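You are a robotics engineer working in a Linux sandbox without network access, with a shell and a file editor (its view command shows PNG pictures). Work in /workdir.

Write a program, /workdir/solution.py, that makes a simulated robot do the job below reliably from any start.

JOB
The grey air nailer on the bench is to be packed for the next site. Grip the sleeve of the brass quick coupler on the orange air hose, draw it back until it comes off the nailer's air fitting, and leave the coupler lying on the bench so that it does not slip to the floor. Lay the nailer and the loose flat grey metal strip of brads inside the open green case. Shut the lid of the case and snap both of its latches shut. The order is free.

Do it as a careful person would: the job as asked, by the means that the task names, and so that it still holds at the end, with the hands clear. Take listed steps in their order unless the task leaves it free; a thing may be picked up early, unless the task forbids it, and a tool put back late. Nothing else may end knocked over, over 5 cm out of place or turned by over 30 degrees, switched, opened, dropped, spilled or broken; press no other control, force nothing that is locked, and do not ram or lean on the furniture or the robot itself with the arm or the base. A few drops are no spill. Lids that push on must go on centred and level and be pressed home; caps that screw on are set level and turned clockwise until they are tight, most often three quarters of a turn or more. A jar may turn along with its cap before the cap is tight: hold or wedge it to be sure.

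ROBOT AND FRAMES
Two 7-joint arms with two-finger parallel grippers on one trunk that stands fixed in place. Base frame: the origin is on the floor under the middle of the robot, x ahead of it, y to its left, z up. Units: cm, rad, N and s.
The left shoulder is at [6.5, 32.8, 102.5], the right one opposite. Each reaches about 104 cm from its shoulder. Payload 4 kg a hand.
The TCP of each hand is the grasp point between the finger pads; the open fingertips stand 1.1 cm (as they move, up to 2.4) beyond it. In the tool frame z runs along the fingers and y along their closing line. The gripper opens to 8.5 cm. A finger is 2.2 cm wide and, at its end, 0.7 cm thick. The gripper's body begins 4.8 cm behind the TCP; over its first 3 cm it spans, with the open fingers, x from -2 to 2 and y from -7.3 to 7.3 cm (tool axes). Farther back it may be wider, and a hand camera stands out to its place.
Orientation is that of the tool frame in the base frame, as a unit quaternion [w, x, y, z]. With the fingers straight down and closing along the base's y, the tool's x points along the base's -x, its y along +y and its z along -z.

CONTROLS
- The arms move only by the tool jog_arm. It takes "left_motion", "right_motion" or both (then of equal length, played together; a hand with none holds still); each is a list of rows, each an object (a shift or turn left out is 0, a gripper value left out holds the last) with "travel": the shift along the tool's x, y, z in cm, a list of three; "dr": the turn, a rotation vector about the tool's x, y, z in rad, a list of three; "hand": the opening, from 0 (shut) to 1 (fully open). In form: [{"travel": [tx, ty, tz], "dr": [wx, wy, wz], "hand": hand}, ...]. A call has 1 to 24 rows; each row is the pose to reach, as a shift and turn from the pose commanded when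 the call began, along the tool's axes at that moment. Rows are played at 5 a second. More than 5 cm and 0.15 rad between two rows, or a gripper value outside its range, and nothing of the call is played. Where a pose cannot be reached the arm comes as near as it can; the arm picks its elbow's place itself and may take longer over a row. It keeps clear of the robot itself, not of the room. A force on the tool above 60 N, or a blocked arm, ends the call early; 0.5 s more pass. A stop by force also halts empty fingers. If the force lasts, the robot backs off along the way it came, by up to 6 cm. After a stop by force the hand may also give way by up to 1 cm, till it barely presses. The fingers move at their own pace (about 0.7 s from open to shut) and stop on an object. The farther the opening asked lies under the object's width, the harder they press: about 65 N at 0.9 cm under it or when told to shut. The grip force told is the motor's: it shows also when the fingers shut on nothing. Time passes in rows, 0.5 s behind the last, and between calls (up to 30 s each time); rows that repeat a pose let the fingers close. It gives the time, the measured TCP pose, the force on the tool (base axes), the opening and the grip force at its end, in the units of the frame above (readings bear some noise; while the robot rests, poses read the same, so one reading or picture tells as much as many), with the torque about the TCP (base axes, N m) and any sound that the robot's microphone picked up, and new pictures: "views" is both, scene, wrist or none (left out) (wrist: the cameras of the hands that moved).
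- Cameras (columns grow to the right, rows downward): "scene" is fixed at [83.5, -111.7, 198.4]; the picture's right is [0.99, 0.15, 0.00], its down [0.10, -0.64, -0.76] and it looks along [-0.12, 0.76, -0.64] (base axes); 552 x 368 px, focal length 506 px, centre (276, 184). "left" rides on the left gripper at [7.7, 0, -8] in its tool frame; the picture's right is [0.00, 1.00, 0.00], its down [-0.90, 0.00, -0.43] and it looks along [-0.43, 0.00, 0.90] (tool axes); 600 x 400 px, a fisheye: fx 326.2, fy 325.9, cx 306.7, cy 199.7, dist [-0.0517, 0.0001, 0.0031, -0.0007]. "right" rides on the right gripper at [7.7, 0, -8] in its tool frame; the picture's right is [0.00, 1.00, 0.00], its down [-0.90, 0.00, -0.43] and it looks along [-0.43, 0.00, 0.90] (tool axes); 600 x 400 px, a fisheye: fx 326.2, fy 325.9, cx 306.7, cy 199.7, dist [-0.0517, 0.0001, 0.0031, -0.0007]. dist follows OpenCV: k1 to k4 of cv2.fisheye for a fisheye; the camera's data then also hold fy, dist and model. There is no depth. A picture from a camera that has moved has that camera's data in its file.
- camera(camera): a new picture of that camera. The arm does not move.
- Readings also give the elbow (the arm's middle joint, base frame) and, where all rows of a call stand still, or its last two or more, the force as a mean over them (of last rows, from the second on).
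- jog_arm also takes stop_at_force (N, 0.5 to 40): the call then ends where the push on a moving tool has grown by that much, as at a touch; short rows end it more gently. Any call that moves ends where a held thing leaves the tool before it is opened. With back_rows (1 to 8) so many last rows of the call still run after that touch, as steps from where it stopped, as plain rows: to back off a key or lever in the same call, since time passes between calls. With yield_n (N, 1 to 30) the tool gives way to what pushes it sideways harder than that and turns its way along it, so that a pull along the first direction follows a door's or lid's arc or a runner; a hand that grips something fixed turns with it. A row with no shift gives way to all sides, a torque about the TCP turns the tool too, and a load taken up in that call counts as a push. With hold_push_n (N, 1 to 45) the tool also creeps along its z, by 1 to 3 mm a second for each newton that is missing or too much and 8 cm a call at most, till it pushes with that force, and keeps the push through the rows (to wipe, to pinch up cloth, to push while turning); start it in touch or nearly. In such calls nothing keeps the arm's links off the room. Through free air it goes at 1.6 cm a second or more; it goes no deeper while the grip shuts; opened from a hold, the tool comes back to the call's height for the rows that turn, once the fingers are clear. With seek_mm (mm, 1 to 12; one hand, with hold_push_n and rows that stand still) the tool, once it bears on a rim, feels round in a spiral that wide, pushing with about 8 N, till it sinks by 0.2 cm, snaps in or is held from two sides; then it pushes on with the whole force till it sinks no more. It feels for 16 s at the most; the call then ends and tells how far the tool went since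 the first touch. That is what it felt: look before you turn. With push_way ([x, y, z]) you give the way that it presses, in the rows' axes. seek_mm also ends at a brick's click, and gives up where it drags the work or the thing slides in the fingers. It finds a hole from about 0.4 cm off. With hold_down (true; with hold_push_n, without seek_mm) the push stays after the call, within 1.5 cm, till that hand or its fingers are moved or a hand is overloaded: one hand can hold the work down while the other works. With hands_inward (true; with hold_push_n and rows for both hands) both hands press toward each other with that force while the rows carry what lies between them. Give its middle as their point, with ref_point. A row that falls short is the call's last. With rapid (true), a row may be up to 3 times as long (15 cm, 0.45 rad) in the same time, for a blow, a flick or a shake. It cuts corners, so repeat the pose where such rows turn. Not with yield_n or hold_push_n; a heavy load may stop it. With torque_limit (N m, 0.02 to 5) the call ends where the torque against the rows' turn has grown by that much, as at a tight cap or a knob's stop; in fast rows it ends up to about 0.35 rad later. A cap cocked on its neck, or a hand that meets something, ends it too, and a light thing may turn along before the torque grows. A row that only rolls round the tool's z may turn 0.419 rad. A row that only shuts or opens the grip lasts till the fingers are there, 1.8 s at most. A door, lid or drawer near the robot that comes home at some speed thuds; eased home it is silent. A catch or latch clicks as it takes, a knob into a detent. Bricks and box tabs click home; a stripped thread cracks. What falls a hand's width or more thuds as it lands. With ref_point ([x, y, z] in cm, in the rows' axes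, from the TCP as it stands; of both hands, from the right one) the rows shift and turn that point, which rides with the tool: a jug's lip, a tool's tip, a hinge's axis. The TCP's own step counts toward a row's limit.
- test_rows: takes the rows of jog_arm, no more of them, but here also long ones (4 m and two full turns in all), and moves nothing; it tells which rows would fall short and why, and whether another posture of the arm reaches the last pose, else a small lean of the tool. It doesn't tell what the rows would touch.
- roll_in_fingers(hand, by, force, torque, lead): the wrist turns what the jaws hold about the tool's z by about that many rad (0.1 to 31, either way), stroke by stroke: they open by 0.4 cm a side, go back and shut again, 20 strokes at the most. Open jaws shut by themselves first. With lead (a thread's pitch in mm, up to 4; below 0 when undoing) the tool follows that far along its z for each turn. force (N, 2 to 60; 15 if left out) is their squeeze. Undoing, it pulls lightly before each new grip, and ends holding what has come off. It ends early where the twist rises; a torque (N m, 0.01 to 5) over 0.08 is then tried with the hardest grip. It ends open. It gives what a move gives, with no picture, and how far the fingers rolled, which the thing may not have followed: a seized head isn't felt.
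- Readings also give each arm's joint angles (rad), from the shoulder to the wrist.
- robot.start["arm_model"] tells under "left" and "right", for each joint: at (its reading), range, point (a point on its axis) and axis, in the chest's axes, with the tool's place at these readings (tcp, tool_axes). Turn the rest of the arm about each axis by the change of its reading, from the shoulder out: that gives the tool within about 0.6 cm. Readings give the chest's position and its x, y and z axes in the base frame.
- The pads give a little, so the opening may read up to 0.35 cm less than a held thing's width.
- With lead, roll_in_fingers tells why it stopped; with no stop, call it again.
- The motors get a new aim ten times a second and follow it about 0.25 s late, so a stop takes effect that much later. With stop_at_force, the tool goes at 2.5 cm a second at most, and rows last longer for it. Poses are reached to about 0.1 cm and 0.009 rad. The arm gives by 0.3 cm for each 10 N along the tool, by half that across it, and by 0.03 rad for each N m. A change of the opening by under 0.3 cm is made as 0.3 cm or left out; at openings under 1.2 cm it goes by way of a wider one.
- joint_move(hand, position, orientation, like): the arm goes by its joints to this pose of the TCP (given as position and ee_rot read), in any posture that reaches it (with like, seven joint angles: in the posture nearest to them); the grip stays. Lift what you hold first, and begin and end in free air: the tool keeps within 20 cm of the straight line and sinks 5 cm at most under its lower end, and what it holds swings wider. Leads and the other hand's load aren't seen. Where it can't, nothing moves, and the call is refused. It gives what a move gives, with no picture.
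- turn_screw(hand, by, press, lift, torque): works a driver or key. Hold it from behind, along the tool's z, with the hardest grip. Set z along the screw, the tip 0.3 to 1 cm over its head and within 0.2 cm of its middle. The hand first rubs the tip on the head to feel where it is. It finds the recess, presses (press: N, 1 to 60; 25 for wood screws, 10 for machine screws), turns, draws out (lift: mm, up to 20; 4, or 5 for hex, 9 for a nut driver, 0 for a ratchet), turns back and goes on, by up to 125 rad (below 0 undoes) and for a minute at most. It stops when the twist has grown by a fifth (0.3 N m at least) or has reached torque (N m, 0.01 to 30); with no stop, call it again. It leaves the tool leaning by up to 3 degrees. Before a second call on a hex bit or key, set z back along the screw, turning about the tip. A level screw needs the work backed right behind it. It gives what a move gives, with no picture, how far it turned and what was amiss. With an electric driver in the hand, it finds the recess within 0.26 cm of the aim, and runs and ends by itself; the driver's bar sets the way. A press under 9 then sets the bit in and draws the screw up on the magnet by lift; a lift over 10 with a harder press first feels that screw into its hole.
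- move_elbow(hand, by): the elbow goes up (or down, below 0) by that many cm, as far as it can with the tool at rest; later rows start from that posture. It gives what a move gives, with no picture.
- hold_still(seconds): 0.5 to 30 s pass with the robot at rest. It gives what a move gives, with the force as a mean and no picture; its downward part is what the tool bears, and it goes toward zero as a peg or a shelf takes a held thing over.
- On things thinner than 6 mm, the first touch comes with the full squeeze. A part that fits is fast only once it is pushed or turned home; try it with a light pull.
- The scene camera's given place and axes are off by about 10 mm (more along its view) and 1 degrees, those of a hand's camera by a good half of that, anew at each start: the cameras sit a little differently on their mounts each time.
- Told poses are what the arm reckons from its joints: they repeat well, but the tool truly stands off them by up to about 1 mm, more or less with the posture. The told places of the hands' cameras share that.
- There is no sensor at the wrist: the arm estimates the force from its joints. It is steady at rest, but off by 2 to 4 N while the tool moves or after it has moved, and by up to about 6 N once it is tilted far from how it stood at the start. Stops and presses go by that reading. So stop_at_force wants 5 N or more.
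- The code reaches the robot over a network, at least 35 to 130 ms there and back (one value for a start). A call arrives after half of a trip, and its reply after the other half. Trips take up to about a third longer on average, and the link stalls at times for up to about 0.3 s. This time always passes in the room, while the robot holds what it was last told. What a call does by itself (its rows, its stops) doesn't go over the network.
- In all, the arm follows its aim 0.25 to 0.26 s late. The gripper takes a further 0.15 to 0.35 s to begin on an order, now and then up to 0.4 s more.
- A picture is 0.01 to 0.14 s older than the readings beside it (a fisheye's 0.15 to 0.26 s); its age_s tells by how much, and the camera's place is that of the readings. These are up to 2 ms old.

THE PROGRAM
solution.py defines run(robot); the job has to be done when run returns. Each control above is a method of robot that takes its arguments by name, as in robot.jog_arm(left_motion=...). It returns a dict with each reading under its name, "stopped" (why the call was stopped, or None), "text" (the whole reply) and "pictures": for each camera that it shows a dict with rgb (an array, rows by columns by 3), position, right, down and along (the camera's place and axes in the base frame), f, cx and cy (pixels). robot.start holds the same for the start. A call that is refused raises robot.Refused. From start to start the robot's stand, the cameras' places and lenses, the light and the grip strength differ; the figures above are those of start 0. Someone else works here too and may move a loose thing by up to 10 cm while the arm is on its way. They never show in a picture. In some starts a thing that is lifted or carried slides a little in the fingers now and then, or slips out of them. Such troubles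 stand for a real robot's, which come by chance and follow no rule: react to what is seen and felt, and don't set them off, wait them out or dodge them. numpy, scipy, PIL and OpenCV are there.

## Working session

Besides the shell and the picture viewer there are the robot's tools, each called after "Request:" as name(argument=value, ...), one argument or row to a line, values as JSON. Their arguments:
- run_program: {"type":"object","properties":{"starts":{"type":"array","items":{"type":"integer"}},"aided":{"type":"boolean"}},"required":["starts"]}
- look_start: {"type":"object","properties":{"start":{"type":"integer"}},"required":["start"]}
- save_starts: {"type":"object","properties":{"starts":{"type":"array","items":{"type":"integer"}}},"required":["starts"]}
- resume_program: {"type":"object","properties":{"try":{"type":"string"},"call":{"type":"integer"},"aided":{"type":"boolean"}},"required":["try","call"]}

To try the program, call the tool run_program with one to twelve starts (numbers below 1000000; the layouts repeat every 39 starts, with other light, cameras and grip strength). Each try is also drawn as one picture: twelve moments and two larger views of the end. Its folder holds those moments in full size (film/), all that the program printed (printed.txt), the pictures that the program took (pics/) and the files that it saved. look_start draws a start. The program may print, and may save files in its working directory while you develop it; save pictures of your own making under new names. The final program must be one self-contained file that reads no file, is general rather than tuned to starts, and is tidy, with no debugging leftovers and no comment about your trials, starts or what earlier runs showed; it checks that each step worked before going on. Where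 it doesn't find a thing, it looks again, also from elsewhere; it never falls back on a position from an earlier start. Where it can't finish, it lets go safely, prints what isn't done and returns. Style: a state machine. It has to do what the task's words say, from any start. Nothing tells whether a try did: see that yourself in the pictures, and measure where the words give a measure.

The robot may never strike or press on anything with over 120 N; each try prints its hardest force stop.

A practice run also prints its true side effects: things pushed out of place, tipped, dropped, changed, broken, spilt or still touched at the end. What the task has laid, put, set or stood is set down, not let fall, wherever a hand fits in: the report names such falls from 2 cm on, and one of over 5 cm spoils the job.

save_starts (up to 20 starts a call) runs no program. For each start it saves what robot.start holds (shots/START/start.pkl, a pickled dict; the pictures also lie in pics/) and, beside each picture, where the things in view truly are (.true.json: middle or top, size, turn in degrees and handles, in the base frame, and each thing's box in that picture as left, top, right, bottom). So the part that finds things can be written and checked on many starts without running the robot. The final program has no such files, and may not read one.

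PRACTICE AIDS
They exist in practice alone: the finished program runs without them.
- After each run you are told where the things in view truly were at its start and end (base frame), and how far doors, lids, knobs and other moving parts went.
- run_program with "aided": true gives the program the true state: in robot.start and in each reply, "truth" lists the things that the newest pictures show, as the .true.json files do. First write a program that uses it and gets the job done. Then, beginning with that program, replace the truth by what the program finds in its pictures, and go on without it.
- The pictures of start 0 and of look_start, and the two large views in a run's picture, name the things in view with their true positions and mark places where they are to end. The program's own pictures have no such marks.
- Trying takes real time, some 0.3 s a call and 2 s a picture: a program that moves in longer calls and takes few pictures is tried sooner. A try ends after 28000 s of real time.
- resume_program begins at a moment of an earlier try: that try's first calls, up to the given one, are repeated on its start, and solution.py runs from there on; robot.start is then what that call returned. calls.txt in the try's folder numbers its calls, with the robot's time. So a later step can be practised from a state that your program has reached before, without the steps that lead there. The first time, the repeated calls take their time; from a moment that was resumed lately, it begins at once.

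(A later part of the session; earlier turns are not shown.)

```bash
cd /workdir && cat dev/src/00_head.py dev/src/10_models.py dev/src/20_vision.py dev/src/25_seek.py
```

```text
"""Packs the air nailer and its strip of brads into the green case, and latches the case.

Lengths are in cm, forces in N, and angles in degrees unless they belong to a joint.
"""
import itertools

import cv2
import numpy as np
from numpy.linalg import norm
from scipy.spatial import ConvexHull
from scipy.spatial.transform import Rotation

X, Y, UP = np.eye(3)


# ---------------------------------------------------------------- geometry

def unit(v):
    return v / norm(v, axis=-1, keepdims=True)


def level(v):
    """The horizontal direction of a vector."""
    return unit(np.array([v[0], v[1], 0.0]))


def rotation(vector):
    return Rotation.from_rotvec(vector).as_matrix()


def turn(axis, angle):
    return rotation(np.radians(angle) * axis)


def axes(z, x):
    """Axes with z as given and x as near to the given one as it can be."""
    z = unit(z)
    x = unit(x - z * (x @ z))
    return np.column_stack([x, np.cross(z, x), z])


class Pose:
    """A frame: its origin p and its axes, the columns of R."""

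    def __init__(self, p=(0, 0, 0), R=np.eye(3)):
        self.p, self.R = np.array(p, float), R
        self.x, self.y, self.z = R.T

    def __matmul__(self, other):
        return Pose(self.at(other.p), self.R @ other.R)

    def __add__(self, shift):
        return Pose(self.p + shift, self.R)

    def inverse(self):
        return Pose(-self.p @ self.R, self.R.T)

    def at(self, points):
        return self.p + np.asarray(points) @ self.R.T

    def local(self, points):
        return (points - self.p) @ self.R

    def back(self, distance):
        return self + -distance * self.z

    def twist_to(self, other):
        return Rotation.from_matrix(self.R.T @ other.R).as_rotvec()

    def steps_to(self, other, stride=4.0, twist=0.13):
        """Evenly spaced poses on the straight way to another pose."""
        shift, spin = other.p - self.p, self.twist_to(other)
        count = max(1, int(np.ceil(max(norm(shift) / stride, norm(spin) / twist))))
        return [Pose(self.p + shift * k / count, self.R @ rotation(spin * k / count))
                for k in range(1, count + 1)]


class Solid:
    """A convex body, with points strung along its edges."""

    def __init__(self, corners, spacing):
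        hull = ConvexHull(corners)
        self.normals, self.offsets = hull.equations[:, :3], hull.equations[:, 3]
        beads = []
        for i, (face, neighbours) in enumerate(zip(hull.simplices, hull.neighbors)):
            for k, j in enumerate(neighbours):
                if j > i and self.normals[i] @ self.normals[j] < 0.9999:
                    a, b = hull.points[np.delete(face, k)]
                    count = max(1, round(norm(b - a) / spacing))
                    beads += [(a + (b - a) * (n + 0.5) / count, unit(b - a), (i, j)) for n in range(count)]
        self.beads, self.tangents, self.faces = map(np.array, zip(*beads))

    def outline(self, eye):
        """The edge points that bound the body as seen from eye, and the way out at each."""
        facing = (self.normals @ eye + self.offsets > 0)[self.faces]
        rim = facing[:, 0] != facing[:, 1]
        outward = unit(np.cross(self.tangents[rim], self.beads[rim] - eye))
        side = np.einsum('ij,ikj->i', outward, self.normals[self.faces[rim]])
        return self.beads[rim], outward * np.sign(side)[:, None]

    def crossed(self, eye, rays):
        """Which of these rays from eye go through the body."""
        slope = rays @ self.normals.T
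        reach = -(self.normals @ eye + self.offsets) / np.where(slope == 0, 1e-9, slope)
        leave = np.where(slope >= 0, reach, np.inf).min(1)
        return (np.where(slope < 0, reach, -np.inf).max(1) < leave) & (leave > 0)

    def distance(self, points):
        """A lower bound of the distance to the body, negative inside."""
        return (points @ self.normals.T + self.offsets).max(-1)


def box(xs, ys, zs, radius=0.0):
    """A box between these limits, with its edges rounded."""
    limits = np.sort([xs, ys, zs], axis=1)
    middle, half = limits.mean(1), np.diff(limits)[:, 0] / 2
    bulges = unit(np.array(list(itertools.product((0, 1), repeat=3))[1:]))
    signs = np.array(list(itertools.product((-1, 1), repeat=3)))
    return middle + (signs[:, None] * (half - radius + radius * bulges)).reshape(-1, 3)


class Shape:
    """A thing's look: convex bodies of one colour. grain is the step in which it is searched for."""

    def __init__(self, colour, grain, *bodies):
        self.colour, self.grain = colour, grain
        self.solids = [Solid(body, grain / 2) for body in bodies]
        self.corners = np.vstack(bodies)

    def outline(self, eye):
        points, outward = map(np.vstack, zip(*(solid.outline(eye) for solid in self.solids)))
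        beside = points + 0.2 * outward - eye
        free = ~np.any([solid.crossed(eye, beside) for solid in self.solids], axis=0)
        return points[free], outward[free]

    def distance(self, points):
        return np.min([solid.distance(points) for solid in self.solids], axis=0)


# ---------------------------------------------------------------- the things

# The case: origin on the bench under the middle of the hinge, x along the hinge, y to the back.
CASE_SIDES, CASE_ENDS, CASE_FLOOR, CASE_RIM = (-18.0, 18.0), (-26.4, -0.2), 0.4, 8.55
CASE_MIDDLE = np.array([0, np.mean(CASE_ENDS), 0])
LID_OPEN, LID_TOP, HINGE_HEIGHT = 100.0, 9.75, 8.6
LATCH_PIVOTS = {'left latch': (-10.8, -27.0, 5.5), 'right latch': (10.8, -27.0, 5.5)}


def lid_frame(angle):
    return Pose(HINGE_HEIGHT * UP, turn(X, -angle))


def case_shape(lid_angle):
    return Shape('green', 2.5, box(CASE_SIDES, CASE_ENDS, (0, CASE_RIM), 0.5),
                 lid_frame(lid_angle).at(box(CASE_SIDES, CASE_ENDS, (0, LID_TOP - HINGE_HEIGHT), 0.3)))


OPEN_CASE, SHUT_CASE = case_shape(LID_OPEN), case_shape(0)

# The nailer: origin in the middle of the handle, x to the air fitting, y to the nose.
NAILER = Shape('grey', 1.2,
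               box((-13, -7), (-4.9, 8.1), (-3, 3), 2.2),
               box((-7.2, 5.4), (-1.75, 1.75), (-1.8, 1.8), 1.2),
               box((5, 6.1), (-1.5, 11.5), (-3, 3), 0.4),
               box((-8.8, 4.9), (8.2, 12.3), (-0.5, 1.1), 0.15),
               box((-10.65, -9.35), (8.1, 12.9), (-0.65, 0.65), 0.4),
               box((-6.9, -4.1), (2.7, 3.9), (-0.6, 0.6), 0.3))
NAILER_MIDDLE, NAILER_AXIS_HEIGHT, HANDLE_WIDTH = np.array([-2.9, 4.6, 0]), 3.0, 3.6

# The coupler's sleeve: origin in its middle, x to the hose.
SLEEVE_ON_NAILER, SLEEVE_WIDTH = Pose((9.5, 0, 0)), 2.2
SLEEVE = Shape('brass', 0.7, box((-2.25, 2.25), (-1.1, 1.1), (-1.1, 1.1), 0.5))

# The strip: origin under its middle, x along it.
STRIP_LENGTH, STRIP_WIDTH = 10.0, 3.2
STRIP = Shape('grey', 0.9, box(np.multiply(STRIP_LENGTH, (-0.5, 0.5)), np.multiply(STRIP_WIDTH, (-0.5, 0.5)), (0, 0.18)))

# The hand, in the tool's frame. The balls (x, y, z, radius) cover its body first, then its fingers.
WIDEST, FINGER_HALF_WIDTH, FINGER_THICKNESS = 8.5, 1.1, 0.7
HAND_BALLS = np.array([(0, 0, -24, 5), (0, 0, -18, 5), (0, 0, -12, 4.5), (6, 0, -16, 4.5), (7.7, 0, -9, 2.8),
                       (0, 4.5, -5, 3), (0, -4.5, -5, 3), (0, 4.6, 0, 1.5), (0, -4.6, 0, 1.5)])


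def finger_reach(opening):
    """How far the fingertips stand beyond the TCP."""
    return float(np.interp(opening, (3, 4, 6, WIDEST), (2.4, 2.27, 1.9, 1.1)))


# ---------------------------------------------------------------- seeing

ON_BENCH = (10, 10, 0, 0, 0, 0.5)
AT_ANY_HEIGHT = (10, 10, 10, 0, 0, 0.5)
ANYHOW = (10, 10, 10, 0.3, 0.3, 0.5)
MOUNT_SPREAD = (0.7, 0.7, 0.7, 0.012, 0.012, 0.012)


def ramp(value, zero, one):
    return np.clip((value - zero) / (one - zero), 0, 1)


class View:
    """A picture as maps of colour shares, with the camera that took it."""

    def __init__(self, picture, mount=Pose(), hand=None, opening=0.0):
        self.lens, self.f = picture, picture['f']
        self.told = Pose(picture['position'], np.column_stack([picture[k] for k in ('right', 'down', 'along')]))
        self.camera = self.told
        rgb = np.asarray(picture['rgb'], np.float32)
        red, green, blue = np.log(cv2.GaussianBlur(rgb, (0, 0), 0.8) + 4).transpose(2, 0, 1)
        warm, yellow = red - green, green - blue
        leafy = yellow - 1.7 * warm
        woody = (np.abs(leafy) < 0.15) & (yellow > 0.15)
        wood = np.median(yellow[woody]) if woody.mean() > 0.03 else 0.27
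        self.maps = {'green': ramp(leafy, 0.1, 0.4) * ramp(warm, 0.12, 0.04),
                     'grey': ramp(yellow, wood - 0.03, wood - 0.19),
                     'brass': ramp(yellow, wood + 0.1, wood + 0.3) * ramp(warm, 0.02, 0.1) * ramp(leafy, -0.05, 0.1)}
        hidden = np.zeros(rgb.shape[:2], np.uint8)
        if hand is not None:
            for side in (-1, 1):
                pad, tip = side * opening / 2, finger_reach(opening)
                for part in (box((-1.3, 1.3), (pad, pad + side * 1.4), (-3, tip)),
                             box((-2, 2), (pad, side * 7.3), (-5, tip - 4.2)),
                             box((-2, 2), (0, side * 7.3), (-7, -6))):
                    hull = cv2.convexHull(self.project(hand.at(part)).astype(np.int32))
                    cv2.fillConvexPoly(hidden, hull, 1)
            hidden = cv2.dilate(hidden, np.ones((25, 25), np.uint8))
        for colour, share in self.maps.items():
            self.maps[colour] = np.where(hidden, np.nan, share).astype(np.float32)
        self.camera = self.told @ mount

    @property
    def mount(self):
        """The camera's pose in the frame that it was told to have."""
        return self.told.inverse() @ self.camera

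    def project(self, points):
        lens, seen = self.lens, self.camera.local(points)
        aside = np.maximum(norm(seen[..., :2], axis=-1), 1e-9)
        angle = np.arctan2(aside, seen[..., 2])
        if lens.get('model') == 'fisheye':
            angle = np.minimum(angle, 1.6)
            radius = angle * np.polyval([*lens['dist'][::-1], 1], angle ** 2)
        else:
            radius = np.tan(np.minimum(angle, 1.4))
        scale = (radius / aside)[..., None] * (self.f, lens.get('fy', self.f))
        return (seen[..., :2] * scale + (lens['cx'] - 0.5, lens['cy'] - 0.5)).astype(np.float32)

    def sample(self, colour, points):
        """The colour's share at a 2-d array of points; NaN where they are out of sight."""
        return cv2.remap(self.maps[colour], self.project(points), None, cv2.INTER_LINEAR,
                         borderValue=float('nan'))

    def edge_gaps(self, shape, pose, stride):
        """Looks across the shape's outline for the colour's edge.

        Gives the outline's points, pixels per cm across it, the edge's offset in pixels and its contrast.
        """
        points, outward = shape.outline(pose.local(self.camera.p))
        points, outward = pose.at(points), outward @ pose.R.T
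        pixel = norm(points - self.camera.p, axis=1, keepdims=True) / self.f
        steps = stride * np.arange(-9, 10)
        profile = self.sample(shape.colour, points[:, None] + steps[:, None] * (outward * pixel)[:, None])
        seen = ~np.isnan(profile[:, 6:13]).any(1)
        drop = sum(profile[seen, 3 - k:16 - k] - profile[seen, 3 + k:16 + k] for k in (1, 2, 3)) / 3
        drop, steps = np.nan_to_num(drop), steps[3:-3]
        best = np.argmax(drop - 0.02 * np.abs(steps / stride), axis=1)
        contrast = drop[np.arange(len(drop)), best]
        peak = np.maximum(drop - 0.6 * contrast[:, None], 1e-6) * (np.abs(np.arange(13) - best[:, None]) <= 3)
        return points[seen], (outward / pixel)[seen], peak @ steps / peak.sum(1), contrast


def fit(views, shapes, poses, spread, strides=(3, 3, 2, 2, 1, 1, 1), calibrate=False):
    """Moves the shapes till their outlines lie on the edges in the views, and gives their poses.

    spread tells how freely they shift and turn. With calibrate, the camera moves on its mount too.
    """
    poses = list(poses)
    freedom = np.concatenate([spread] * len(poses) + [np.multiply(MOUNT_SPREAD, calibrate)])
    moved = np.zeros(len(freedom))
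    for stride in strides:
        stiffness, pull = np.eye(len(freedom)), -moved
        for view, k in itertools.product(views, range(len(poses))):
            points, slope, gap, contrast = view.edge_gaps(shapes[k], poses[k], stride)
            camera = view.camera
            rows = np.zeros((len(points), len(freedom)))
            rows[:, 6 * k:6 * k + 6] = np.hstack([slope, np.cross(points - poses[k].p, slope)])
            rows[:, -6:] = -np.hstack([slope @ camera.R, np.cross(points - camera.p, slope) @ camera.R])
            rows *= freedom
            weight = 0.2 * ramp(contrast, 0.2, 0.6) / (1 + (gap / (0.8 * stride ** 2)) ** 2) / stride ** 2
            stiffness += rows.T @ (rows * weight[:, None])
            pull = pull + rows.T @ (weight * gap)
        step = np.linalg.solve(stiffness, pull)
        moved += step
        *changes, mount = [Pose(d[:3], rotation(d[3:])) for d in (step * freedom).reshape(-1, 6)]
        poses = [Pose(pose.p + change.p, change.R @ pose.R) for pose, change in zip(poses, changes)]
        for view in views:
            view.camera = view.camera @ mount
    return poses


def agreement(views, shape, pose, slack=2.0):
    """The share of the outline in sight that the views bear out."""
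    gap, contrast = np.hstack([view.edge_gaps(shape, pose, 1)[2:] for view in views])
    return np.sum((np.abs(gap) < slack) & (contrast > 0.3)) / max(len(gap), 40)


def best_fit(views, shape, guesses, spread):
    """The best of the fits that begin at these poses, with its agreement."""
    poses = [fit(views, [shape], [guess], spread)[0] for guess in guesses]
    return max(((pose, agreement(views, shape, pose)) for pose in poses), key=lambda found: found[1])


def seek(views, shape, centre, radius, spread=ON_BENCH):
    """Tries the shape at every place and heading on the level around centre."""
    span = np.arange(-radius, radius + shape.grain, shape.grain)
    places = centre + np.array([(x, y, 0) for x in span for y in span if np.hypot(x, y) <= radius])
    guesses = []
    for heading in range(0, 360, 10):
        R, contrast = turn(UP, heading), 0
        for view in views:
            points, outward = shape.outline(Pose(centre, R).local(view.camera.p))
            few = np.linspace(0, len(points) - 1, 40).astype(int)
            inner, outer = (view.sample(shape.colour, places[:, None] + (points + side * outward)[few] @ R.T)
                            for side in (-shape.grain, shape.grain))
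            contrast = contrast + np.nan_to_num(inner - outer).mean(1)
        guesses.append((contrast.max(), Pose(places[np.argmax(contrast)], R)))
    guesses.sort(key=lambda guess: -guess[0])
    return best_fit(views, shape, [pose for _, pose in guesses[:8]], spread)
```

```bash
cd /workdir && cat dev/src/30_arm.py
```

```text
# ---------------------------------------------------------------- moving

class Setback(Exception):
    """A step did not go as planned."""


def check(condition, complaint):
    if not condition:
        raise Setback(complaint)


class Link:
    """The way to the robot. It keeps the newest readings and the sounds heard."""

    def __init__(self, robot):
        self.robot, self.readings, self.sounds = robot, dict(robot.start), []

    def call(self, control, **arguments):
        try:
            reply = getattr(self.robot, control)(**arguments)
        except self.robot.Refused as refusal:
            raise Setback(f'{control} was refused: {refusal}') from None
        self.readings.update(reply)
        self.sounds += [line for line in reply['text'].splitlines() if line.startswith('heard')]
        return reply

    def heard(self, sound):
        return any(sound in line for line in self.sounds)


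class Arm:
    """One arm: its readings, its kinematics and its plain moves."""

    RADII = np.concatenate([[5.5] * 5, [5.0] * 5, HAND_BALLS[:, 3]])

    def __init__(self, link, name):
        self.link, self.name = link, name
        start = link.robot.start
        model = start['arm_model'][name]
        chest = Pose(start['chest position'], np.transpose(start['chest axes']))
        self.rest, (self.low, self.high) = np.array(model['at']), np.transpose(model['range'])
        self.points, self.axes = chest.at(model['point']), unit(np.array(model['axis'])) @ chest.R.T
        self.tool = chest @ Pose(model['tcp'], axes(np.array(model['tool_axes'][2]), np.array(model['tool_axes'][0])))
        self.shoulder, elbow, wrist = self.points[1::2]
        self.span, self.hand_length = norm(elbow - self.shoulder) + norm(wrist - elbow), norm(self.tool.p - wrist)

    def reading(self, name):
        return np.array(self.link.readings[f'{self.name}_{name}'], float)

    @property
    def pose(self):
        return Pose(self.reading('position'), Rotation.from_quat(np.roll(self.reading('ee_rot'), -1)).as_matrix())

    @property
    def joints(self):
        return self.reading('joint angles')

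    @property
    def force(self):
        return self.reading('force')

    @property
    def opening(self):
        return float(self.reading('width'))

    def holds(self, width):
        return abs(self.opening - width) < 0.15 * width and self.reading('gripper_force') > 4

    def chain(self, postures):
        """For rows of joint angles: the TCP, the tool's axes, and a point and the axis of each joint."""
        postures = np.atleast_2d(postures)
        R, shift, points, pivots = np.tile(np.eye(3), (len(postures), 1, 1)), 0, [], []
        for point, axis, change in zip(self.points, self.axes, (postures - self.rest).T):
            points.append(R @ point + shift)
            pivots.append(R @ axis)
            R = R @ rotation(np.outer(change, axis))
            shift = points[-1] - R @ point
        return R @ self.tool.p + shift, R @ self.tool.R, np.stack(points, 1), np.stack(pivots, 1)

    def solve(self, postures, pose, rounds):
        """Draws each posture toward the pose. Gives the postures and how far they still miss."""
        lever = 20.0
        for remaining in range(rounds, -1, -1):
            tcp, R, points, pivots = self.chain(postures)
            miss = np.hstack([(pose.p - tcp) / lever, Rotation.from_matrix(pose.R @ R.transpose(0, 2, 1)).as_rotvec()])
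            size = norm(miss, axis=1)
            if remaining:
                gain = np.concatenate([np.cross(pivots, tcp[:, None] - points) / lever, pivots], axis=2)
                step = miss * (0.6 / np.maximum(size, 0.6))[:, None]
                step = gain @ np.linalg.solve(gain.transpose(0, 2, 1) @ gain + 0.002 * np.eye(6), step[..., None])
                postures = np.clip(postures + step[..., 0], self.low, self.high)
        return postures, size

    def balls(self, postures):
        """The middles of the balls that cover the upper arm, the forearm and the hand."""
        tcp, R, points, _ = self.chain(postures)
        share = np.linspace(0.2, 1, 5)[:, None]
        limbs = [points[:, None, j] + share * (points[:, None, j + 2] - points[:, None, j]) for j in (1, 3)]
        return np.concatenate(limbs + [tcp[:, None] + HAND_BALLS[:, :3] @ R.transpose(0, 2, 1)], axis=1)

    def jog(self, rows, **options):
        return self.link.call('jog_arm', **{f'{self.name}_motion': rows}, **options)['stopped']

    def move(self, *waypoints, stride=4.0, opening=None, touch=None):
        """Goes straight from waypoint to waypoint. With touch (N), tells whether it met something."""
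        ahead = list(waypoints)
        while ahead:
            start = last = self.pose
            rows = []
            while ahead and len(rows) < 20:
                last, *rest = last.steps_to(ahead[0], stride)
                rows.append({'travel': start.local(last.p).tolist(), 'dr': start.twist_to(last).tolist()})
                if not rest:
                    ahead.pop(0)
            if opening is not None:
                rows[0]['hand'] = opening / WIDEST
            stopped = self.jog(rows, **({'stop_at_force': touch} if touch else {}))
            if stopped and touch and 'as much as was asked' in stopped:
                return True
            check(not stopped, stopped)
            check(norm(self.pose.p - last.p) < 2.5, f'the {self.name} hand fell short')
        return False

    def shift(self, by, **options):
        return self.move(self.pose + by, **options)

    def grip(self, opening):
        self.jog([{'hand': opening / WIDEST}] * 2)

    def lower(self, height, slack=0.8):
        """Goes down till it touches. Tells whether that was at about this height of the TCP."""
        goal = self.pose + (height - slack - self.pose.p[2]) * UP
        for force in (6, 9):
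            if not self.move(goal, touch=force):
                return False
            if self.pose.p[2] < height + slack:
                return True
        return False

    def swing(self, posture):
        """Goes to a posture on the straight way in joint angles, in legs that bulge little."""
        start = self.joints
        for legs in range(1, 12):
            way = np.linspace(start, posture, 8 * legs + 1)
            tcp, R = self.chain(way)[:2]
            arcs = [tcp[8 * k:8 * k + 9] for k in range(legs)]
            if all(norm(arc - np.linspace(arc[0], arc[-1], 9), axis=1).max() < 12
                   and arc[:, 2].min() > min(arc[0, 2], arc[-1, 2]) - 3 for arc in arcs):
                break
        for k in range(8, len(way), 8):
            stopped = self.link.call('joint_move', hand=self.name, position=tcp[k].tolist(), like=way[k].tolist(),
                                     orientation=np.roll(Rotation.from_matrix(R[k]).as_quat(), 1).tolist())['stopped']
            check(not stopped, stopped)


class Planner:
    """Picks postures and routes that keep an arm clear of the bench, the case and the robot."""

    CLUTTER_HEIGHT = 7.0
    CASE_BLOCK = Solid(box(CASE_SIDES, (-33.5, 0), (0, 12)), 99)
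    LID_BLOCK = Solid(lid_frame(LID_OPEN).at(box(CASE_SIDES, (-29, 0), (0, 1.5))), 99)
    UNSEEN_BACK = Solid([(x, y, z) for x, y in ((-15, 10), (90, 10), (90, 99), (-130, 99), (-130, 45))
                         for z in (0, 150)], 99)

    def __init__(self, arms):
        self.arms, self.case, self.lid_open = arms, None, True
        self.dice = np.random.default_rng(0)

    def clearance(self, arm, postures, lid_open):
        """How much room each of the arm's balls has in each posture."""
        other, = (a for a in self.arms if a is not arm)
        balls = arm.balls(postures)
        by_case = self.case.local(balls)
        blocks = [self.CASE_BLOCK, self.UNSEEN_BACK] + [self.LID_BLOCK] * lid_open
        room = np.min([by_case[..., 2] - self.CLUTTER_HEIGHT, norm(balls[..., :2] + (3, 0), axis=-1) - 5,
                       (norm(balls[:, :, None] - other.balls(other.joints)[0], axis=-1) - Arm.RADII).min(-1),
                       *(block.distance(by_case) for block in blocks)], axis=0)
        from_mount = np.abs(balls[:, 8:] - (arm.shoulder - 10 * UP)) - (5, 5, 17)
        room[:, 8:] = np.minimum(room[:, 8:], from_mount.max(-1))
        return room - Arm.RADII

    def rate(self, arm, path, lid_open):
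        """The cost of the best posture from which to follow the path, and that posture."""
        if any(norm(pose.back(arm.hand_length).p - arm.shoulder) > arm.span - 0.8 for pose in path):
            return np.inf, None
        seeds = self.dice.uniform(arm.low, arm.high, (48, 7)) * (0.45, 0.8, 0.45, 0, 0.45, 0, 0.9)
        seeds = np.vstack([arm.joints, seeds + (0, 0, 0, 1.4, 0, 1.2, 0)])
        first, miss = arm.solve(seeds, path[0], 30)
        first = postures = first[(miss < 0.003) & (first[:, 5] > 0)]
        if not len(first):
            return np.inf, None
        worst = np.zeros((4, len(first)))
        for pose in [path[0]] + [pose for a, b in zip(path, path[1:]) for pose in a.steps_to(b, 6, 0.2)]:
            before, (postures, miss) = postures, arm.solve(postures, pose, 3)
            margin = np.minimum(postures - arm.low, arm.high - postures).min(1)
            room = self.clearance(arm, postures, lid_open)[:, :12].min(1)
            worst = np.maximum(worst, [300 * miss, 20 * (0.5 - margin), np.maximum(0.6 * (10 - room), 4 * (3 - room)),
                                       5 * (np.abs(postures - before).max(1) - 0.4)])
        cost = worst.sum(0) + 0.2 * np.abs(first - arm.joints).sum(1) + np.abs(first) @ (0.25, 0, 0.5, 0, 0, 0, 0)
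        return cost.min(), first[np.argmin(cost)]

    def route(self, arm, goal):
        """Postures that lead to the goal with room to spare."""
        start = arm.joints
        need = np.minimum(self.clearance(arm, [start, goal], self.lid_open).min(0) - 0.7, 5)
        tries = np.linspace(start, goal, 5)[self.dice.integers(1, 4, 400)]
        tries += self.dice.normal(size=tries.shape) * np.linspace(0.1, 0.9, len(tries))[:, None]
        for stops in [[goal]] + [[via, goal] for via in np.clip(tries, arm.low + 0.05, arm.high - 0.05)]:
            way = np.vstack([np.linspace(a, b, 25) for a, b in zip([start] + stops, stops)])
            if (self.clearance(arm, way, self.lid_open) > need).all():
                return stops
        raise Setback(f'the {arm.name} arm has no free route')

    def begin(self, arm, options, moves_lid=False):
        """Takes the arm to the start of the cheapest of these (penalty, path, tag), and gives its tag."""
        least, choice = 30.0, None
        for penalty, path, tag in sorted(options, key=lambda option: option[0]):
            if penalty < least:
                cost, posture = self.rate(arm, path, self.lid_open and not moves_lid)
                if cost + penalty < least:
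                    least, choice = cost + penalty, (posture, tag)
        check(choice, f'that is out of the {arm.name} arm\'s reach')
        for posture in self.route(arm, choice[0]):
            arm.swing(posture)
        return choice[1]
```

```bash
cd /workdir && cat dev/src/40_job.py
```

```text
# ---------------------------------------------------------------- the hand's poses at the things

def leaning(lean, camera_side=1):
    """Fingers down and closing along y; the wrist leans toward x by this angle."""
    return turn(Y, lean) @ axes(-UP, camera_side * X)


def heading(direction):
    """Level axes whose x points this way."""
    return axes(UP, direction)


def at_tab(angle, skew, dip):
    """In the case's frame: the fingers on both sides of the lid's tab, with the lid at this angle."""
    R = turn(UP, -skew) @ turn(X, -dip) @ axes(Y, np.sign(skew) * X)
    return (lid_frame(angle) @ Pose((0, -26.6, 0.6), R)).back(finger_reach(TAB_CAGE))


def under_latch(pivot, elevation, skew, radius=5.3):
    """In the case's frame: the upper edge of the shut fingertips on an arc about a latch's pivot."""
    edge = Pose(pivot + turn(X, -elevation) @ (-radius * Y), turn(UP, 90 - skew) @ leaning(-55))
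    return edge.back(finger_reach(0)) + -FINGER_HALF_WIDTH * edge.x


def over_latch(pivot, lean, camera_side):
    """In the case's frame: one fingertip on the lid, the other one before the raised latch."""
    tips = Pose((pivot[0], pivot[1] - 2.7 + LATCH_PINCH / 2, LID_TOP), leaning(lean, camera_side))
    return tips.back(finger_reach(LATCH_PINCH)) + FINGER_HALF_WIDTH * abs(tips.x[2]) * UP


TAB_CAGE, LATCH_PINCH = 4.3, 4.6


# ---------------------------------------------------------------- the job

class Job:
    """The state machine. Each state is a method that returns the next one."""

    VISITS = 8

    def __init__(self, robot):
        self.link = Link(robot)
        self.left, self.right = Arm(self.link, 'left'), Arm(self.link, 'right')
        self.planner = Planner((self.left, self.right))
        self.mounts = {'scene': Pose(), 'left': Pose(), 'right': Pose()}
        self.nailer = self.strip = self.sleeve = self.edge = None
        self.plan = None
        self.to_do = ['coupler', 'nailer', 'strip', 'lid', *LATCH_PIVOTS]

    def run(self):
        retry = {self.uncouple: self.grip_nailer, self.stow_nailer: self.grip_nailer,
                 self.stow_strip: self.slide_strip, self.snap_latch: self.raise_latch}
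        state, visits = self.survey, {}
        while state:
            visits[state] = visits.get(state, 0) + 1
            if visits[state] > self.VISITS:
                break
            try:
                state = state()
            except Setback as setback:
                print(f'{state.__name__}: {setback}')
                self.let_go()
                state = retry.get(state, state)
        self.withdraw()
        print(f'not done: {", ".join(self.to_do)}' if self.to_do else 'the nailer is packed')

    def done(self, part):
        if part in self.to_do:
            self.to_do.remove(part)

    # ---- where things are

    @property
    def case(self):
        return self.planner.case

    @property
    def bench(self):
        return self.case.p[2]

    def in_case(self, shape, pose):
        corners = self.case.local(pose.at(shape.corners))
        return (np.all(np.abs(corners - CASE_MIDDLE)[:, :2] < (CASE_SIDES[1], -CASE_MIDDLE[1]))
                and corners[:, 2].max() < CASE_RIM - 0.5)

    def view(self, camera):
        self.link.call('hold_still', seconds=0.5)
        picture = self.link.call('camera', camera=camera)['pictures'][camera]
        if camera == 'scene':
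            return View(picture, self.mounts[camera])
        arm = getattr(self, camera)
        return View(picture, self.mounts[camera], arm.pose, arm.opening)

    def look(self, spot, distance, rolls=(0, 45, -45, 90, -90), lean=0):
        """Points the right hand at a spot, and gives its camera's view."""
        away = heading(spot - self.right.shoulder)
        options = []
        for more, roll in itertools.product((0, 12, 24, 36), rolls):
            pose = Pose(spot, away @ leaning(-lean - more) @ turn(UP, roll)).back(distance)
            options.append((more / 6, [pose], None))
        self.planner.begin(self.right, options)
        if self.right.opening < WIDEST - 0.5:
            self.right.grip(WIDEST)
        return self.view('right')

    @staticmethod
    def track(views, shape, guess, need, spread=ON_BENCH):
        """The thing's pose at or near the guess, or None."""
        pose, score = best_fit(views, shape, [guess], spread)
        if score < max(need, 0.75):
            pose, score = max((pose, score), seek(views, shape, guess.p, 14, spread), key=lambda found: found[1])
        return pose if score >= need else None

    def search(self, shape, height, last, need):
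        """Looks for a thing where it was last, then where the scene camera sees it, then around the case."""
        spots = [self.case.at((x, y, height)) for x in (-35, 0, -58, 35) for y in (-18, 2) if x or y < 0]
        spots = [None] + spots if last is None else [last.p, None] + spots
        for spot in spots:
            if spot is None:
                spot = seek([self.view('scene')], shape, self.case.at(CASE_MIDDLE) + height * UP, 70)[0].p
            try:
                view = self.look(spot, 20)
            except Setback:
                continue
            spot = np.array([*spot[:2], self.bench + height])
            pose, score = seek([view], shape, spot, 24)
            if score >= need:
                return pose
        raise Setback('it is nowhere to be seen')

    def find_case(self, views):
        shape = OPEN_CASE if self.planner.lid_open else SHUT_CASE
        case = self.track(views, shape, self.case, 0.45)
        check(case, 'the case does not look as it should')
        self.planner.case = case

    # ---- resting and letting go

    def park(self, arm):
        side = np.sign(arm.shoulder[1])
        place = arm.shoulder + (20, 16 * side, 24)
        if norm(arm.pose.p - place) > 3:
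            self.planner.begin(arm, [(0, [Pose(place, turn(UP, 40 * side + roll) @ leaning(0))], None)
                                     for roll in (0, 60, -60)])

    def let_go(self):
        """Sets down what the hands hold, and draws them back."""
        for arm in (self.left, self.right):
            try:
                if self.case and arm.pose.p[2] < self.bench + 20:
                    if arm.opening > 1 and arm.reading('gripper_force') > 4:
                        arm.shift((self.bench - arm.pose.p[2]) * UP, touch=7)
                        arm.grip(min(arm.opening + 2, WIDEST))
                    arm.move(arm.pose.back(4), touch=25)
                    arm.shift(8 * UP, touch=25)
            except Setback as setback:
                print(f'letting go: {setback}')

    def withdraw(self):
        for arm in (self.left, self.right):
            try:
                if self.case:
                    self.park(arm)
            except Setback as setback:
                print(f'withdrawing: {setback}')

    # ---- states

    def survey(self):
        """Finds the case, the nailer and the bench's height, and how the cameras sit on their mounts."""
        self.mounts = dict.fromkeys(self.mounts, Pose())
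        scene = self.view('scene')
        ahead = (self.left.shoulder + self.right.shoulder) / 2 + (45, 0, -12)
        case, score = seek([scene], OPEN_CASE, ahead, 80, AT_ANY_HEIGHT)
        if score < 0.45:
            self.right.shift(np.array([-4, -6, 3]))
            raise Setback('the case is not in sight')
        self.planner.case = case
        nailer, score = seek([scene], NAILER, case.at(CASE_MIDDLE) + NAILER_AXIS_HEIGHT * UP, 60)
        self.park(self.left)
        if score < 0.55:
            nailer = self.search(NAILER, NAILER_AXIS_HEIGHT, None, 0.5)
        inside, beside = case.at(CASE_MIDDLE + 5 * UP), nailer.at(NAILER_MIDDLE)
        views = [self.look(inside, 28, (-50,), 25), self.look(inside, 24, (60,), 35),
                 self.look((inside + beside) / 2, 26, (0,), 25),
                 self.look(beside, 17, (-70,)), self.look(beside, 17, (70,))]
        case = seek(views, OPEN_CASE, case.p, 6, AT_ANY_HEIGHT)[0]
        nailer = seek(views[2:], NAILER, nailer.p + (case.p - self.case.p), 13, AT_ANY_HEIGHT)[0]
        things = [OPEN_CASE, NAILER]
        case, nailer = fit(views, things, [case, nailer], AT_ANY_HEIGHT, (3, 3, 2, 2, 2) + (1,) * 5, calibrate=True)
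        check(agreement(views, OPEN_CASE, case) > 0.55 and agreement(views[2:], NAILER, nailer) > 0.55,
              'the views do not agree')
        fit([scene], things, [case, nailer], np.zeros(6), (3, 3, 3, 2, 2, 1, 1, 1), calibrate=True)
        self.mounts.update(right=views[0].mount, scene=scene.mount)
        self.planner.case, self.nailer = case, nailer
        strip, score = seek(views[2:], STRIP, nailer.p - NAILER_AXIS_HEIGHT * UP, 30)
        self.strip = strip if score > 0.6 else None
        return self.grip_nailer

    def nailer_way(self, nailer, berth):
        """The nailer's poses from where it is to over its berth: low beside the case, high only over the rim."""
        def posed(middle, R):
            return Pose(middle - R @ NAILER_MIDDLE, R)
        start, goal = self.case.inverse() @ nailer, berth.at(NAILER_MIDDLE)
        middle, low, high = start.at(NAILER_MIDDLE), NAILER_AXIS_HEIGHT + 3.5, NAILER_AXIS_HEIGHT + CASE_RIM + 2.5
        if abs(middle[0]) < 28:
            way = [start + max(high - middle[2], 1) * UP]
            pivot = np.array([middle[0], goal[1] - 4, high])
        else:
            way = [start + max(low - middle[2], 0) * UP]
            pivot = np.array([35 * np.sign(middle[0]), -8, low])
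        way += [posed(pivot, pose.R) for pose in [start] + Pose(R=start.R).steps_to(Pose(R=berth.R))]
        way.append(posed(np.array([np.clip(pivot[0], -32, 32), goal[1], high]), berth.R))
        return [self.case @ pose for pose in way]

    def grip_nailer(self):
        """Takes the nailer by its handle, in a grip that also reaches a berth in the case."""
        if self.nailer is None:
            self.nailer = self.search(NAILER, NAILER_AXIS_HEIGHT, self.plan and self.right.pose, 0.55)
        if self.in_case(NAILER, self.nailer) and 'coupler' not in self.to_do:
            self.done('nailer')
            return self.find_edge
        options = []
        for (lean, side), angle, x in itertools.product(((0, -1), (-18, 1), (-28, 1)), (0, 90, 180, 270), (3.5, -4)):
            grip = Pose((-1.5, 0, 0), leaning(lean, side)).back(0.3)
            R = turn(UP, angle)
            berth = Pose(CASE_MIDDLE + (x, 0, CASE_FLOOR + NAILER_AXIS_HEIGHT) - R @ NAILER_MIDDLE, R)
            way = [self.nailer, *self.nailer_way(self.nailer, berth), self.case @ berth + 11 * UP, self.case @ berth]
            path = [(self.nailer @ grip).back(13)] + [pose @ grip for pose in way]
            options.append((abs(lean) / 15 + 6 * (x < 0), path, (grip, berth)))
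        grip, berth = self.planner.begin(self.right, options)
        self.right.grip(6.2)
        expected, self.nailer = self.nailer, self.track([self.view('right')], NAILER, self.nailer, 0.5)
        check(self.nailer, 'the nailer is gone')
        if norm(self.nailer.p - expected.p) > 3 or norm(self.nailer.twist_to(expected)) > 0.2:
            return self.grip_nailer
        expected, self.nailer = self.nailer, None
        self.right.move((expected @ grip).back(6.5))
        check(not self.right.move(expected @ grip, touch=10), 'the fingers met something beside the handle')
        nailer, score = best_fit([self.view('right')], NAILER, [expected], ON_BENCH)
        check(score > 0.3 and norm(nailer.p - expected.p) < 1, 'the nailer has moved')
        self.right.grip(0)
        check(self.right.holds(HANDLE_WIDTH), 'the fingers missed the handle')
        self.plan = self.right.pose.inverse() @ expected, berth
        return self.uncouple if 'coupler' in self.to_do else self.stow_nailer

    def uncouple(self):
        """While the right hand holds the nailer, the left one draws the sleeve back and lays it down."""
        left, sleeve = self.left, self.right.pose @ self.plan[0] @ SLEEVE_ON_NAILER
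        grips = [sleeve @ Pose((0.3, 0, 0), leaning(lean)).back(0.9) for lean in (25, 15)]
        grip = self.planner.begin(left, [(k, [pose.back(12), pose, pose + 7 * sleeve.x], pose)
                                         for k, pose in enumerate(grips)])
        left.move(grip.back(5), opening=5)
        check(not left.move(grip, touch=10), 'the fingers met something beside the sleeve')
        left.grip(0)
        check(left.holds(SLEEVE_WIDTH), 'the fingers missed the sleeve')
        self.link.sounds.clear()
        slack = left.force @ sleeve.x
        for pull in (3, 1, 1, 1, 1):
            left.shift(pull * sleeve.x, stride=0.5)
            if self.link.heard('pop') or abs(left.force @ sleeve.x - slack) < 5:
                break
        else:
            raise Setback('the coupler does not come off')
        check(left.holds(SLEEVE_WIDTH), 'the fingers slid off the sleeve')
        left.move(grip + 4 * sleeve.x)
        left.lower(grip.p[2] - NAILER_AXIS_HEIGHT + SLEEVE_WIDTH / 2)
        self.sleeve = left.pose @ grip.inverse() @ sleeve
        left.grip(4.5)
        left.move(left.pose.back(12))
        check(self.track([self.view('left')], SLEEVE, self.sleeve, 0.4), 'the coupler does not lie where it was put')
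        self.done('coupler')
        self.park(left)
        return self.stow_nailer

    def stow_nailer(self):
        """Carries the nailer round the lid and sets it down in the case."""
        right, (held, berth) = self.right, self.plan
        way = self.nailer_way(right.pose @ held, berth)
        right.move(way[0] @ held.inverse(), stride=1.5)
        right.move(*(pose @ held.inverse() for pose in way[1:]), stride=3)
        check(right.holds(HANDLE_WIDTH), 'the nailer slipped out')
        view = self.view('right')
        self.find_case([view, self.view('scene')])
        nailer, score = best_fit([view], NAILER, [right.pose @ held], ANYHOW)
        if score > 0.35:
            held = right.pose.inverse() @ nailer
        goal = self.case @ berth @ held.inverse()
        over = goal + (CASE_RIM - CASE_FLOOR + 2.5) * UP
        right.move(over + (right.pose.p - over.p) @ self.case.x * self.case.x, over, stride=3)
        check(right.holds(HANDLE_WIDTH), 'the nailer slipped out')
        check(right.lower(goal.p[2]), 'the nailer did not come down on the floor of the case')
        right.grip(5.6)
        right.move(right.pose.back(14))
        self.nailer = self.track([self.view('right')], NAILER, self.case @ berth, 0.45)
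        check(self.nailer and self.in_case(NAILER, self.nailer), 'the nailer does not lie in the case')
        self.done('nailer')
        return self.find_edge

    def locate_strip(self):
        strip = self.strip and self.track([self.look(self.strip.p, 14)], STRIP, self.strip, 0.55)
        self.strip = strip or self.search(STRIP, 0, self.strip, 0.75)

    def find_edge(self):
        """Feels for the bench's edge at two places between the strip and the robot."""
        right = self.right
        self.locate_strip()
        frame = Pose(self.strip.p, heading(self.strip.p))
        toward_case = np.sign(frame.local(self.case.at(CASE_MIDDLE))[1])

        def tip(out, aside, height):
            return (frame @ Pose((-out, aside * toward_case, height), leaning(0))).back(finger_reach(0))
        self.planner.begin(right, [(0, [tip(11, 0, 10), tip(17, 0, -1), tip(5, 8, -1)], None)])
        right.grip(0)
        touches = []
        for aside in (0, 8):
            for out in (11, 16, 21, 26):
                right.move(tip(out, aside, 3))
                if not right.move(tip(out, aside, -1), touch=7):
                    break
                right.move(tip(out, aside, 3))
            else:
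                raise Setback('the bench has no edge here')
            check(right.move(tip(-2, aside, -1), touch=7), 'the edge was not felt')
            touches.append(right.pose.p)
            right.shift(-2 * frame.x)
            right.shift(4 * UP)
        right.shift(7 * UP)
        inward = level(np.cross(touches[1] - touches[0], UP) * toward_case)
        check(inward @ frame.x > 0.7, 'the two touches give no likely edge')
        gap = FINGER_HALF_WIDTH * (inward @ frame.x) + FINGER_THICKNESS * abs(inward @ frame.y)
        middle = np.mean(touches, axis=0) + gap * inward
        self.edge = Pose([*middle[:2], self.bench], heading(inward))
        return self.slide_strip

    def strip_by_edge(self):
        """The strip's pose with its x toward the bench's inside, its depth behind the edge and its skew."""
        strip = self.strip @ Pose(R=turn(UP, 180 * (self.strip.x @ self.edge.x < 0)))
        return strip, self.edge.local(strip.p)[0], abs(np.degrees(np.arcsin(strip.x @ self.edge.y)))

    def slide_strip(self):
        """Slides the flat strip under two fingertips: first square to the edge, then a third over it."""
        right = self.right
        self.locate_strip()
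        if self.in_case(STRIP, self.strip):
            self.done('strip')
            return self.shut_lid
        strip, depth, skew = self.strip_by_edge()
        if skew < 10 and 0.7 < depth < 2.6:
            return self.stow_strip
        if skew > 25 or norm(self.edge.local(strip.p)) > 12:
            opening, seat, goal = 6.0, 0.0 if depth > 5 else 1.2, self.edge + 7.5 * self.edge.x
        else:
            opening, seat, goal = 3.0, 1.6, self.edge + 1.7 * self.edge.x
        presses = [Pose((seat, 0, 0.2), turn(UP, roll) @ leaning(0)).back(finger_reach(opening)) for roll in (90, -90)]
        press = self.planner.begin(right, [(0, [(strip @ press).back(10), strip @ press, goal @ press], press)
                                           for press in presses])
        right.move((strip @ press).back(4), opening=opening)
        strip, score = best_fit([self.view('right')], STRIP, [strip], ON_BENCH)
        check(score > 0.5, 'the strip has moved')
        start = strip @ press
        right.move(start.back(1.5))
        check(right.lower(start.p[2]), 'the fingertips did not come down on the strip')
        right.shift(-0.25 * UP)
        end = goal @ press + (right.pose.p[2] - start.p[2]) * UP
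        right.move(*right.pose.steps_to(end, 1.0, 0.06))
        self.strip = goal
        right.shift(2 * UP, stride=1)
        right.shift(8 * UP)
        return self.slide_strip

    def stow_strip(self):
        """Takes the strip by its overhanging end and lays it beside the nailer."""
        right = self.right
        strip, depth, skew = self.strip_by_edge()
        outside = FINGER_HALF_WIDTH + 0.5 + 3.5 * np.sin(np.radians(skew))
        grip = Pose((-depth - outside, 0, 1.5), leaning(0))
        side = np.sign(self.case.local(strip.p)[0])
        options = []
        for x, y, angle in ((-11.3, -15.5, 90), (11.3, -15.5, 90), (-9.5, -19.5, 0), (-9.5, -7, 0), (0, -15.5, 90)):
            berth = Pose((x, y, CASE_FLOOR), turn(UP, angle))
            outline = (self.nailer.inverse() @ self.case @ berth).at(STRIP.solids[0].beads)
            room = NAILER.distance(outline * (1, 1, 0)).min()
            way = [strip, strip + 1.5 * UP, strip + 1.5 * UP + 8 * self.edge.x,
                   self.case @ Pose((27 * side, y + 2, 2.5), berth.R), self.case @ Pose((26 * side, y, 11.5), berth.R),
                   self.case @ berth + 11 * UP, self.case @ berth + 0.9 * UP]
            path = [(strip @ grip).back(10)] + [pose @ grip for pose in way]
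            options.append((4 * max(2.5 - room, 0), path, (berth, path)))
        berth, path = self.planner.begin(right, options)
        right.move(path[1].back(4), opening=5.2)
        seen, score = best_fit([self.view('right')], STRIP, [strip], ON_BENCH)
        check(score > 0.5 and norm(seen.p - strip.p) < 0.8, 'the strip has moved')
        check(not right.move(path[1], touch=8), 'the fingers met something beside the strip')
        right.grip(STRIP_WIDTH - 0.32)
        check(right.holds(STRIP_WIDTH), 'the fingers missed the strip')
        self.strip = None
        right.move(*path[2:4], stride=1.5)
        right.move(*path[4:6], stride=3)
        check(right.holds(STRIP_WIDTH), 'the strip slipped out')
        self.find_case([self.view('right'), self.view('scene')])
        goal = self.case @ berth @ grip + 0.9 * UP
        right.move(goal + 10 * UP, stride=3)
        check(right.holds(STRIP_WIDTH), 'the strip slipped out')
        check(right.lower(goal.p[2]), 'the strip did not come down on the floor of the case')
        right.grip(STRIP_WIDTH + 1)
        right.shift(13 * UP)
        self.strip = self.track([self.view('right')], STRIP, self.case @ berth, 0.45)
        check(self.strip and self.in_case(STRIP, self.strip), 'the strip does not lie in the case')
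        self.done('strip')
        return self.shut_lid

    def shut_lid(self):
        """Leads the lid down with its tab between the open fingers, so that it cannot fall."""
        right = self.right
        views = [self.look(self.case.at(CASE_MIDDLE + 5 * UP), 26, (0, 45, -45), 25), self.view('scene')]
        scores = [best_fit(views, shape, [self.case], ON_BENCH)[1] for shape in (OPEN_CASE, SHUT_CASE)]
        self.planner.lid_open = scores[0] > scores[1]
        self.find_case(views)
        if not self.planner.lid_open:
            self.done('lid')
            return self.raise_latch
        side = -np.sign(self.case.local(right.shoulder)[0])
        options = []
        for k, (skew, dip) in enumerate(((50, -10), (60, -20), (70, -30), (72, -38))):
            arc = [self.case @ at_tab(angle, side * np.interp(angle, (0, LID_OPEN), (12, skew)),
                                      np.interp(angle, (0, LID_OPEN), (28, dip)))
                   for angle in (*range(int(LID_OPEN), 9, -5), 6, 0)]
            entry = arc[0].back(2) + 4 * UP
            options.append((k, [entry.back(5), entry, *arc], (entry, arc)))
        entry, arc = self.planner.begin(right, options, moves_lid=True)
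        right.move(entry, opening=TAB_CAGE)
        check(not right.move(arc[0], touch=7), 'the fingers met the lid')
        right.move(*arc[1:7], stride=1.3)
        right.move(*arc[7:-1], stride=2.5)
        right.move(arc[-1], stride=0.25)
        right.move(arc[-1].back(9))
        right.shift(8 * UP)
        self.planner.lid_open = agreement([self.view('scene')], OPEN_CASE, self.case) > 0.7
        return self.shut_lid

    def raise_latch(self):
        """Swings the next open latch up against its keeper with the shut fingers."""
        right, latch = self.right, next(part for part in self.to_do if part in LATCH_PIVOTS)
        pivot = LATCH_PIVOTS[latch]
        side = -np.sign(self.case.local(right.shoulder)[0])

        def sweep(skew):
            arc = [under_latch(pivot, elevation, skew) for elevation in range(-10, 71, 10)]
            before = under_latch(pivot, -10, skew, 10)
            return [self.case @ pose for pose in (before + 12 * UP, before, *arc, arc[-1].back(8))]
        skew = self.planner.begin(right, [(skew / 10, sweep(side * skew), side * skew) for skew in (0, 15, 30)])
        self.find_case([self.view('right')])
        hover, before, *arc, away = sweep(skew)
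        right.grip(0)
        right.move(hover, before)
        self.link.sounds.clear()
        right.move(*arc, touch=12)
        right.move(away, away + 7 * UP)
        return self.snap_latch

    def snap_latch(self):
        """Pins the case down with one finger, and squeezes the raised latch home with the other."""
        right, latch = self.right, next(part for part in self.to_do if part in LATCH_PIVOTS)
        side = np.sign(self.case.local(right.shoulder)[0])
        pinches = [(lean / 10, over_latch(LATCH_PIVOTS[latch], side * lean, camera_side))
                   for lean in (0, 15, 28) for camera_side in (1, -1)]
        pinch = self.planner.begin(right, [(penalty, [self.case @ pose + 11 * UP, self.case @ pose], pose)
                                           for penalty, pose in pinches])
        right.grip(LATCH_PINCH)
        self.find_case([self.view('right')])
        pinch = self.case @ pinch
        right.move(pinch + 3.5 * UP)
        check(right.lower(pinch.p[2]), 'the finger did not come down on the lid')
        rest = right.force[2]
        for opening, press in zip(np.arange(LATCH_PINCH - 0.4, 2, -0.4), (22, 26, 30, 34, 38, 42)):
            for _ in range(4):
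                missing = press - (right.force[2] - rest)
                if missing > 3 and not self.link.heard('click'):
                    right.shift(-min(missing / 25, 0.7) * UP, stride=0.4)
            if self.link.heard('click'):
                break
            right.grip(opening)
        right.shift(1.5 * UP, stride=0.5)
        right.move(pinch + 11 * UP, opening=LATCH_PINCH)
        check(self.link.heard('click'), f'the {latch} did not click')
        self.done(latch)
        return self.raise_latch if self.to_do else None


def run(robot):
    Job(robot).run()
```

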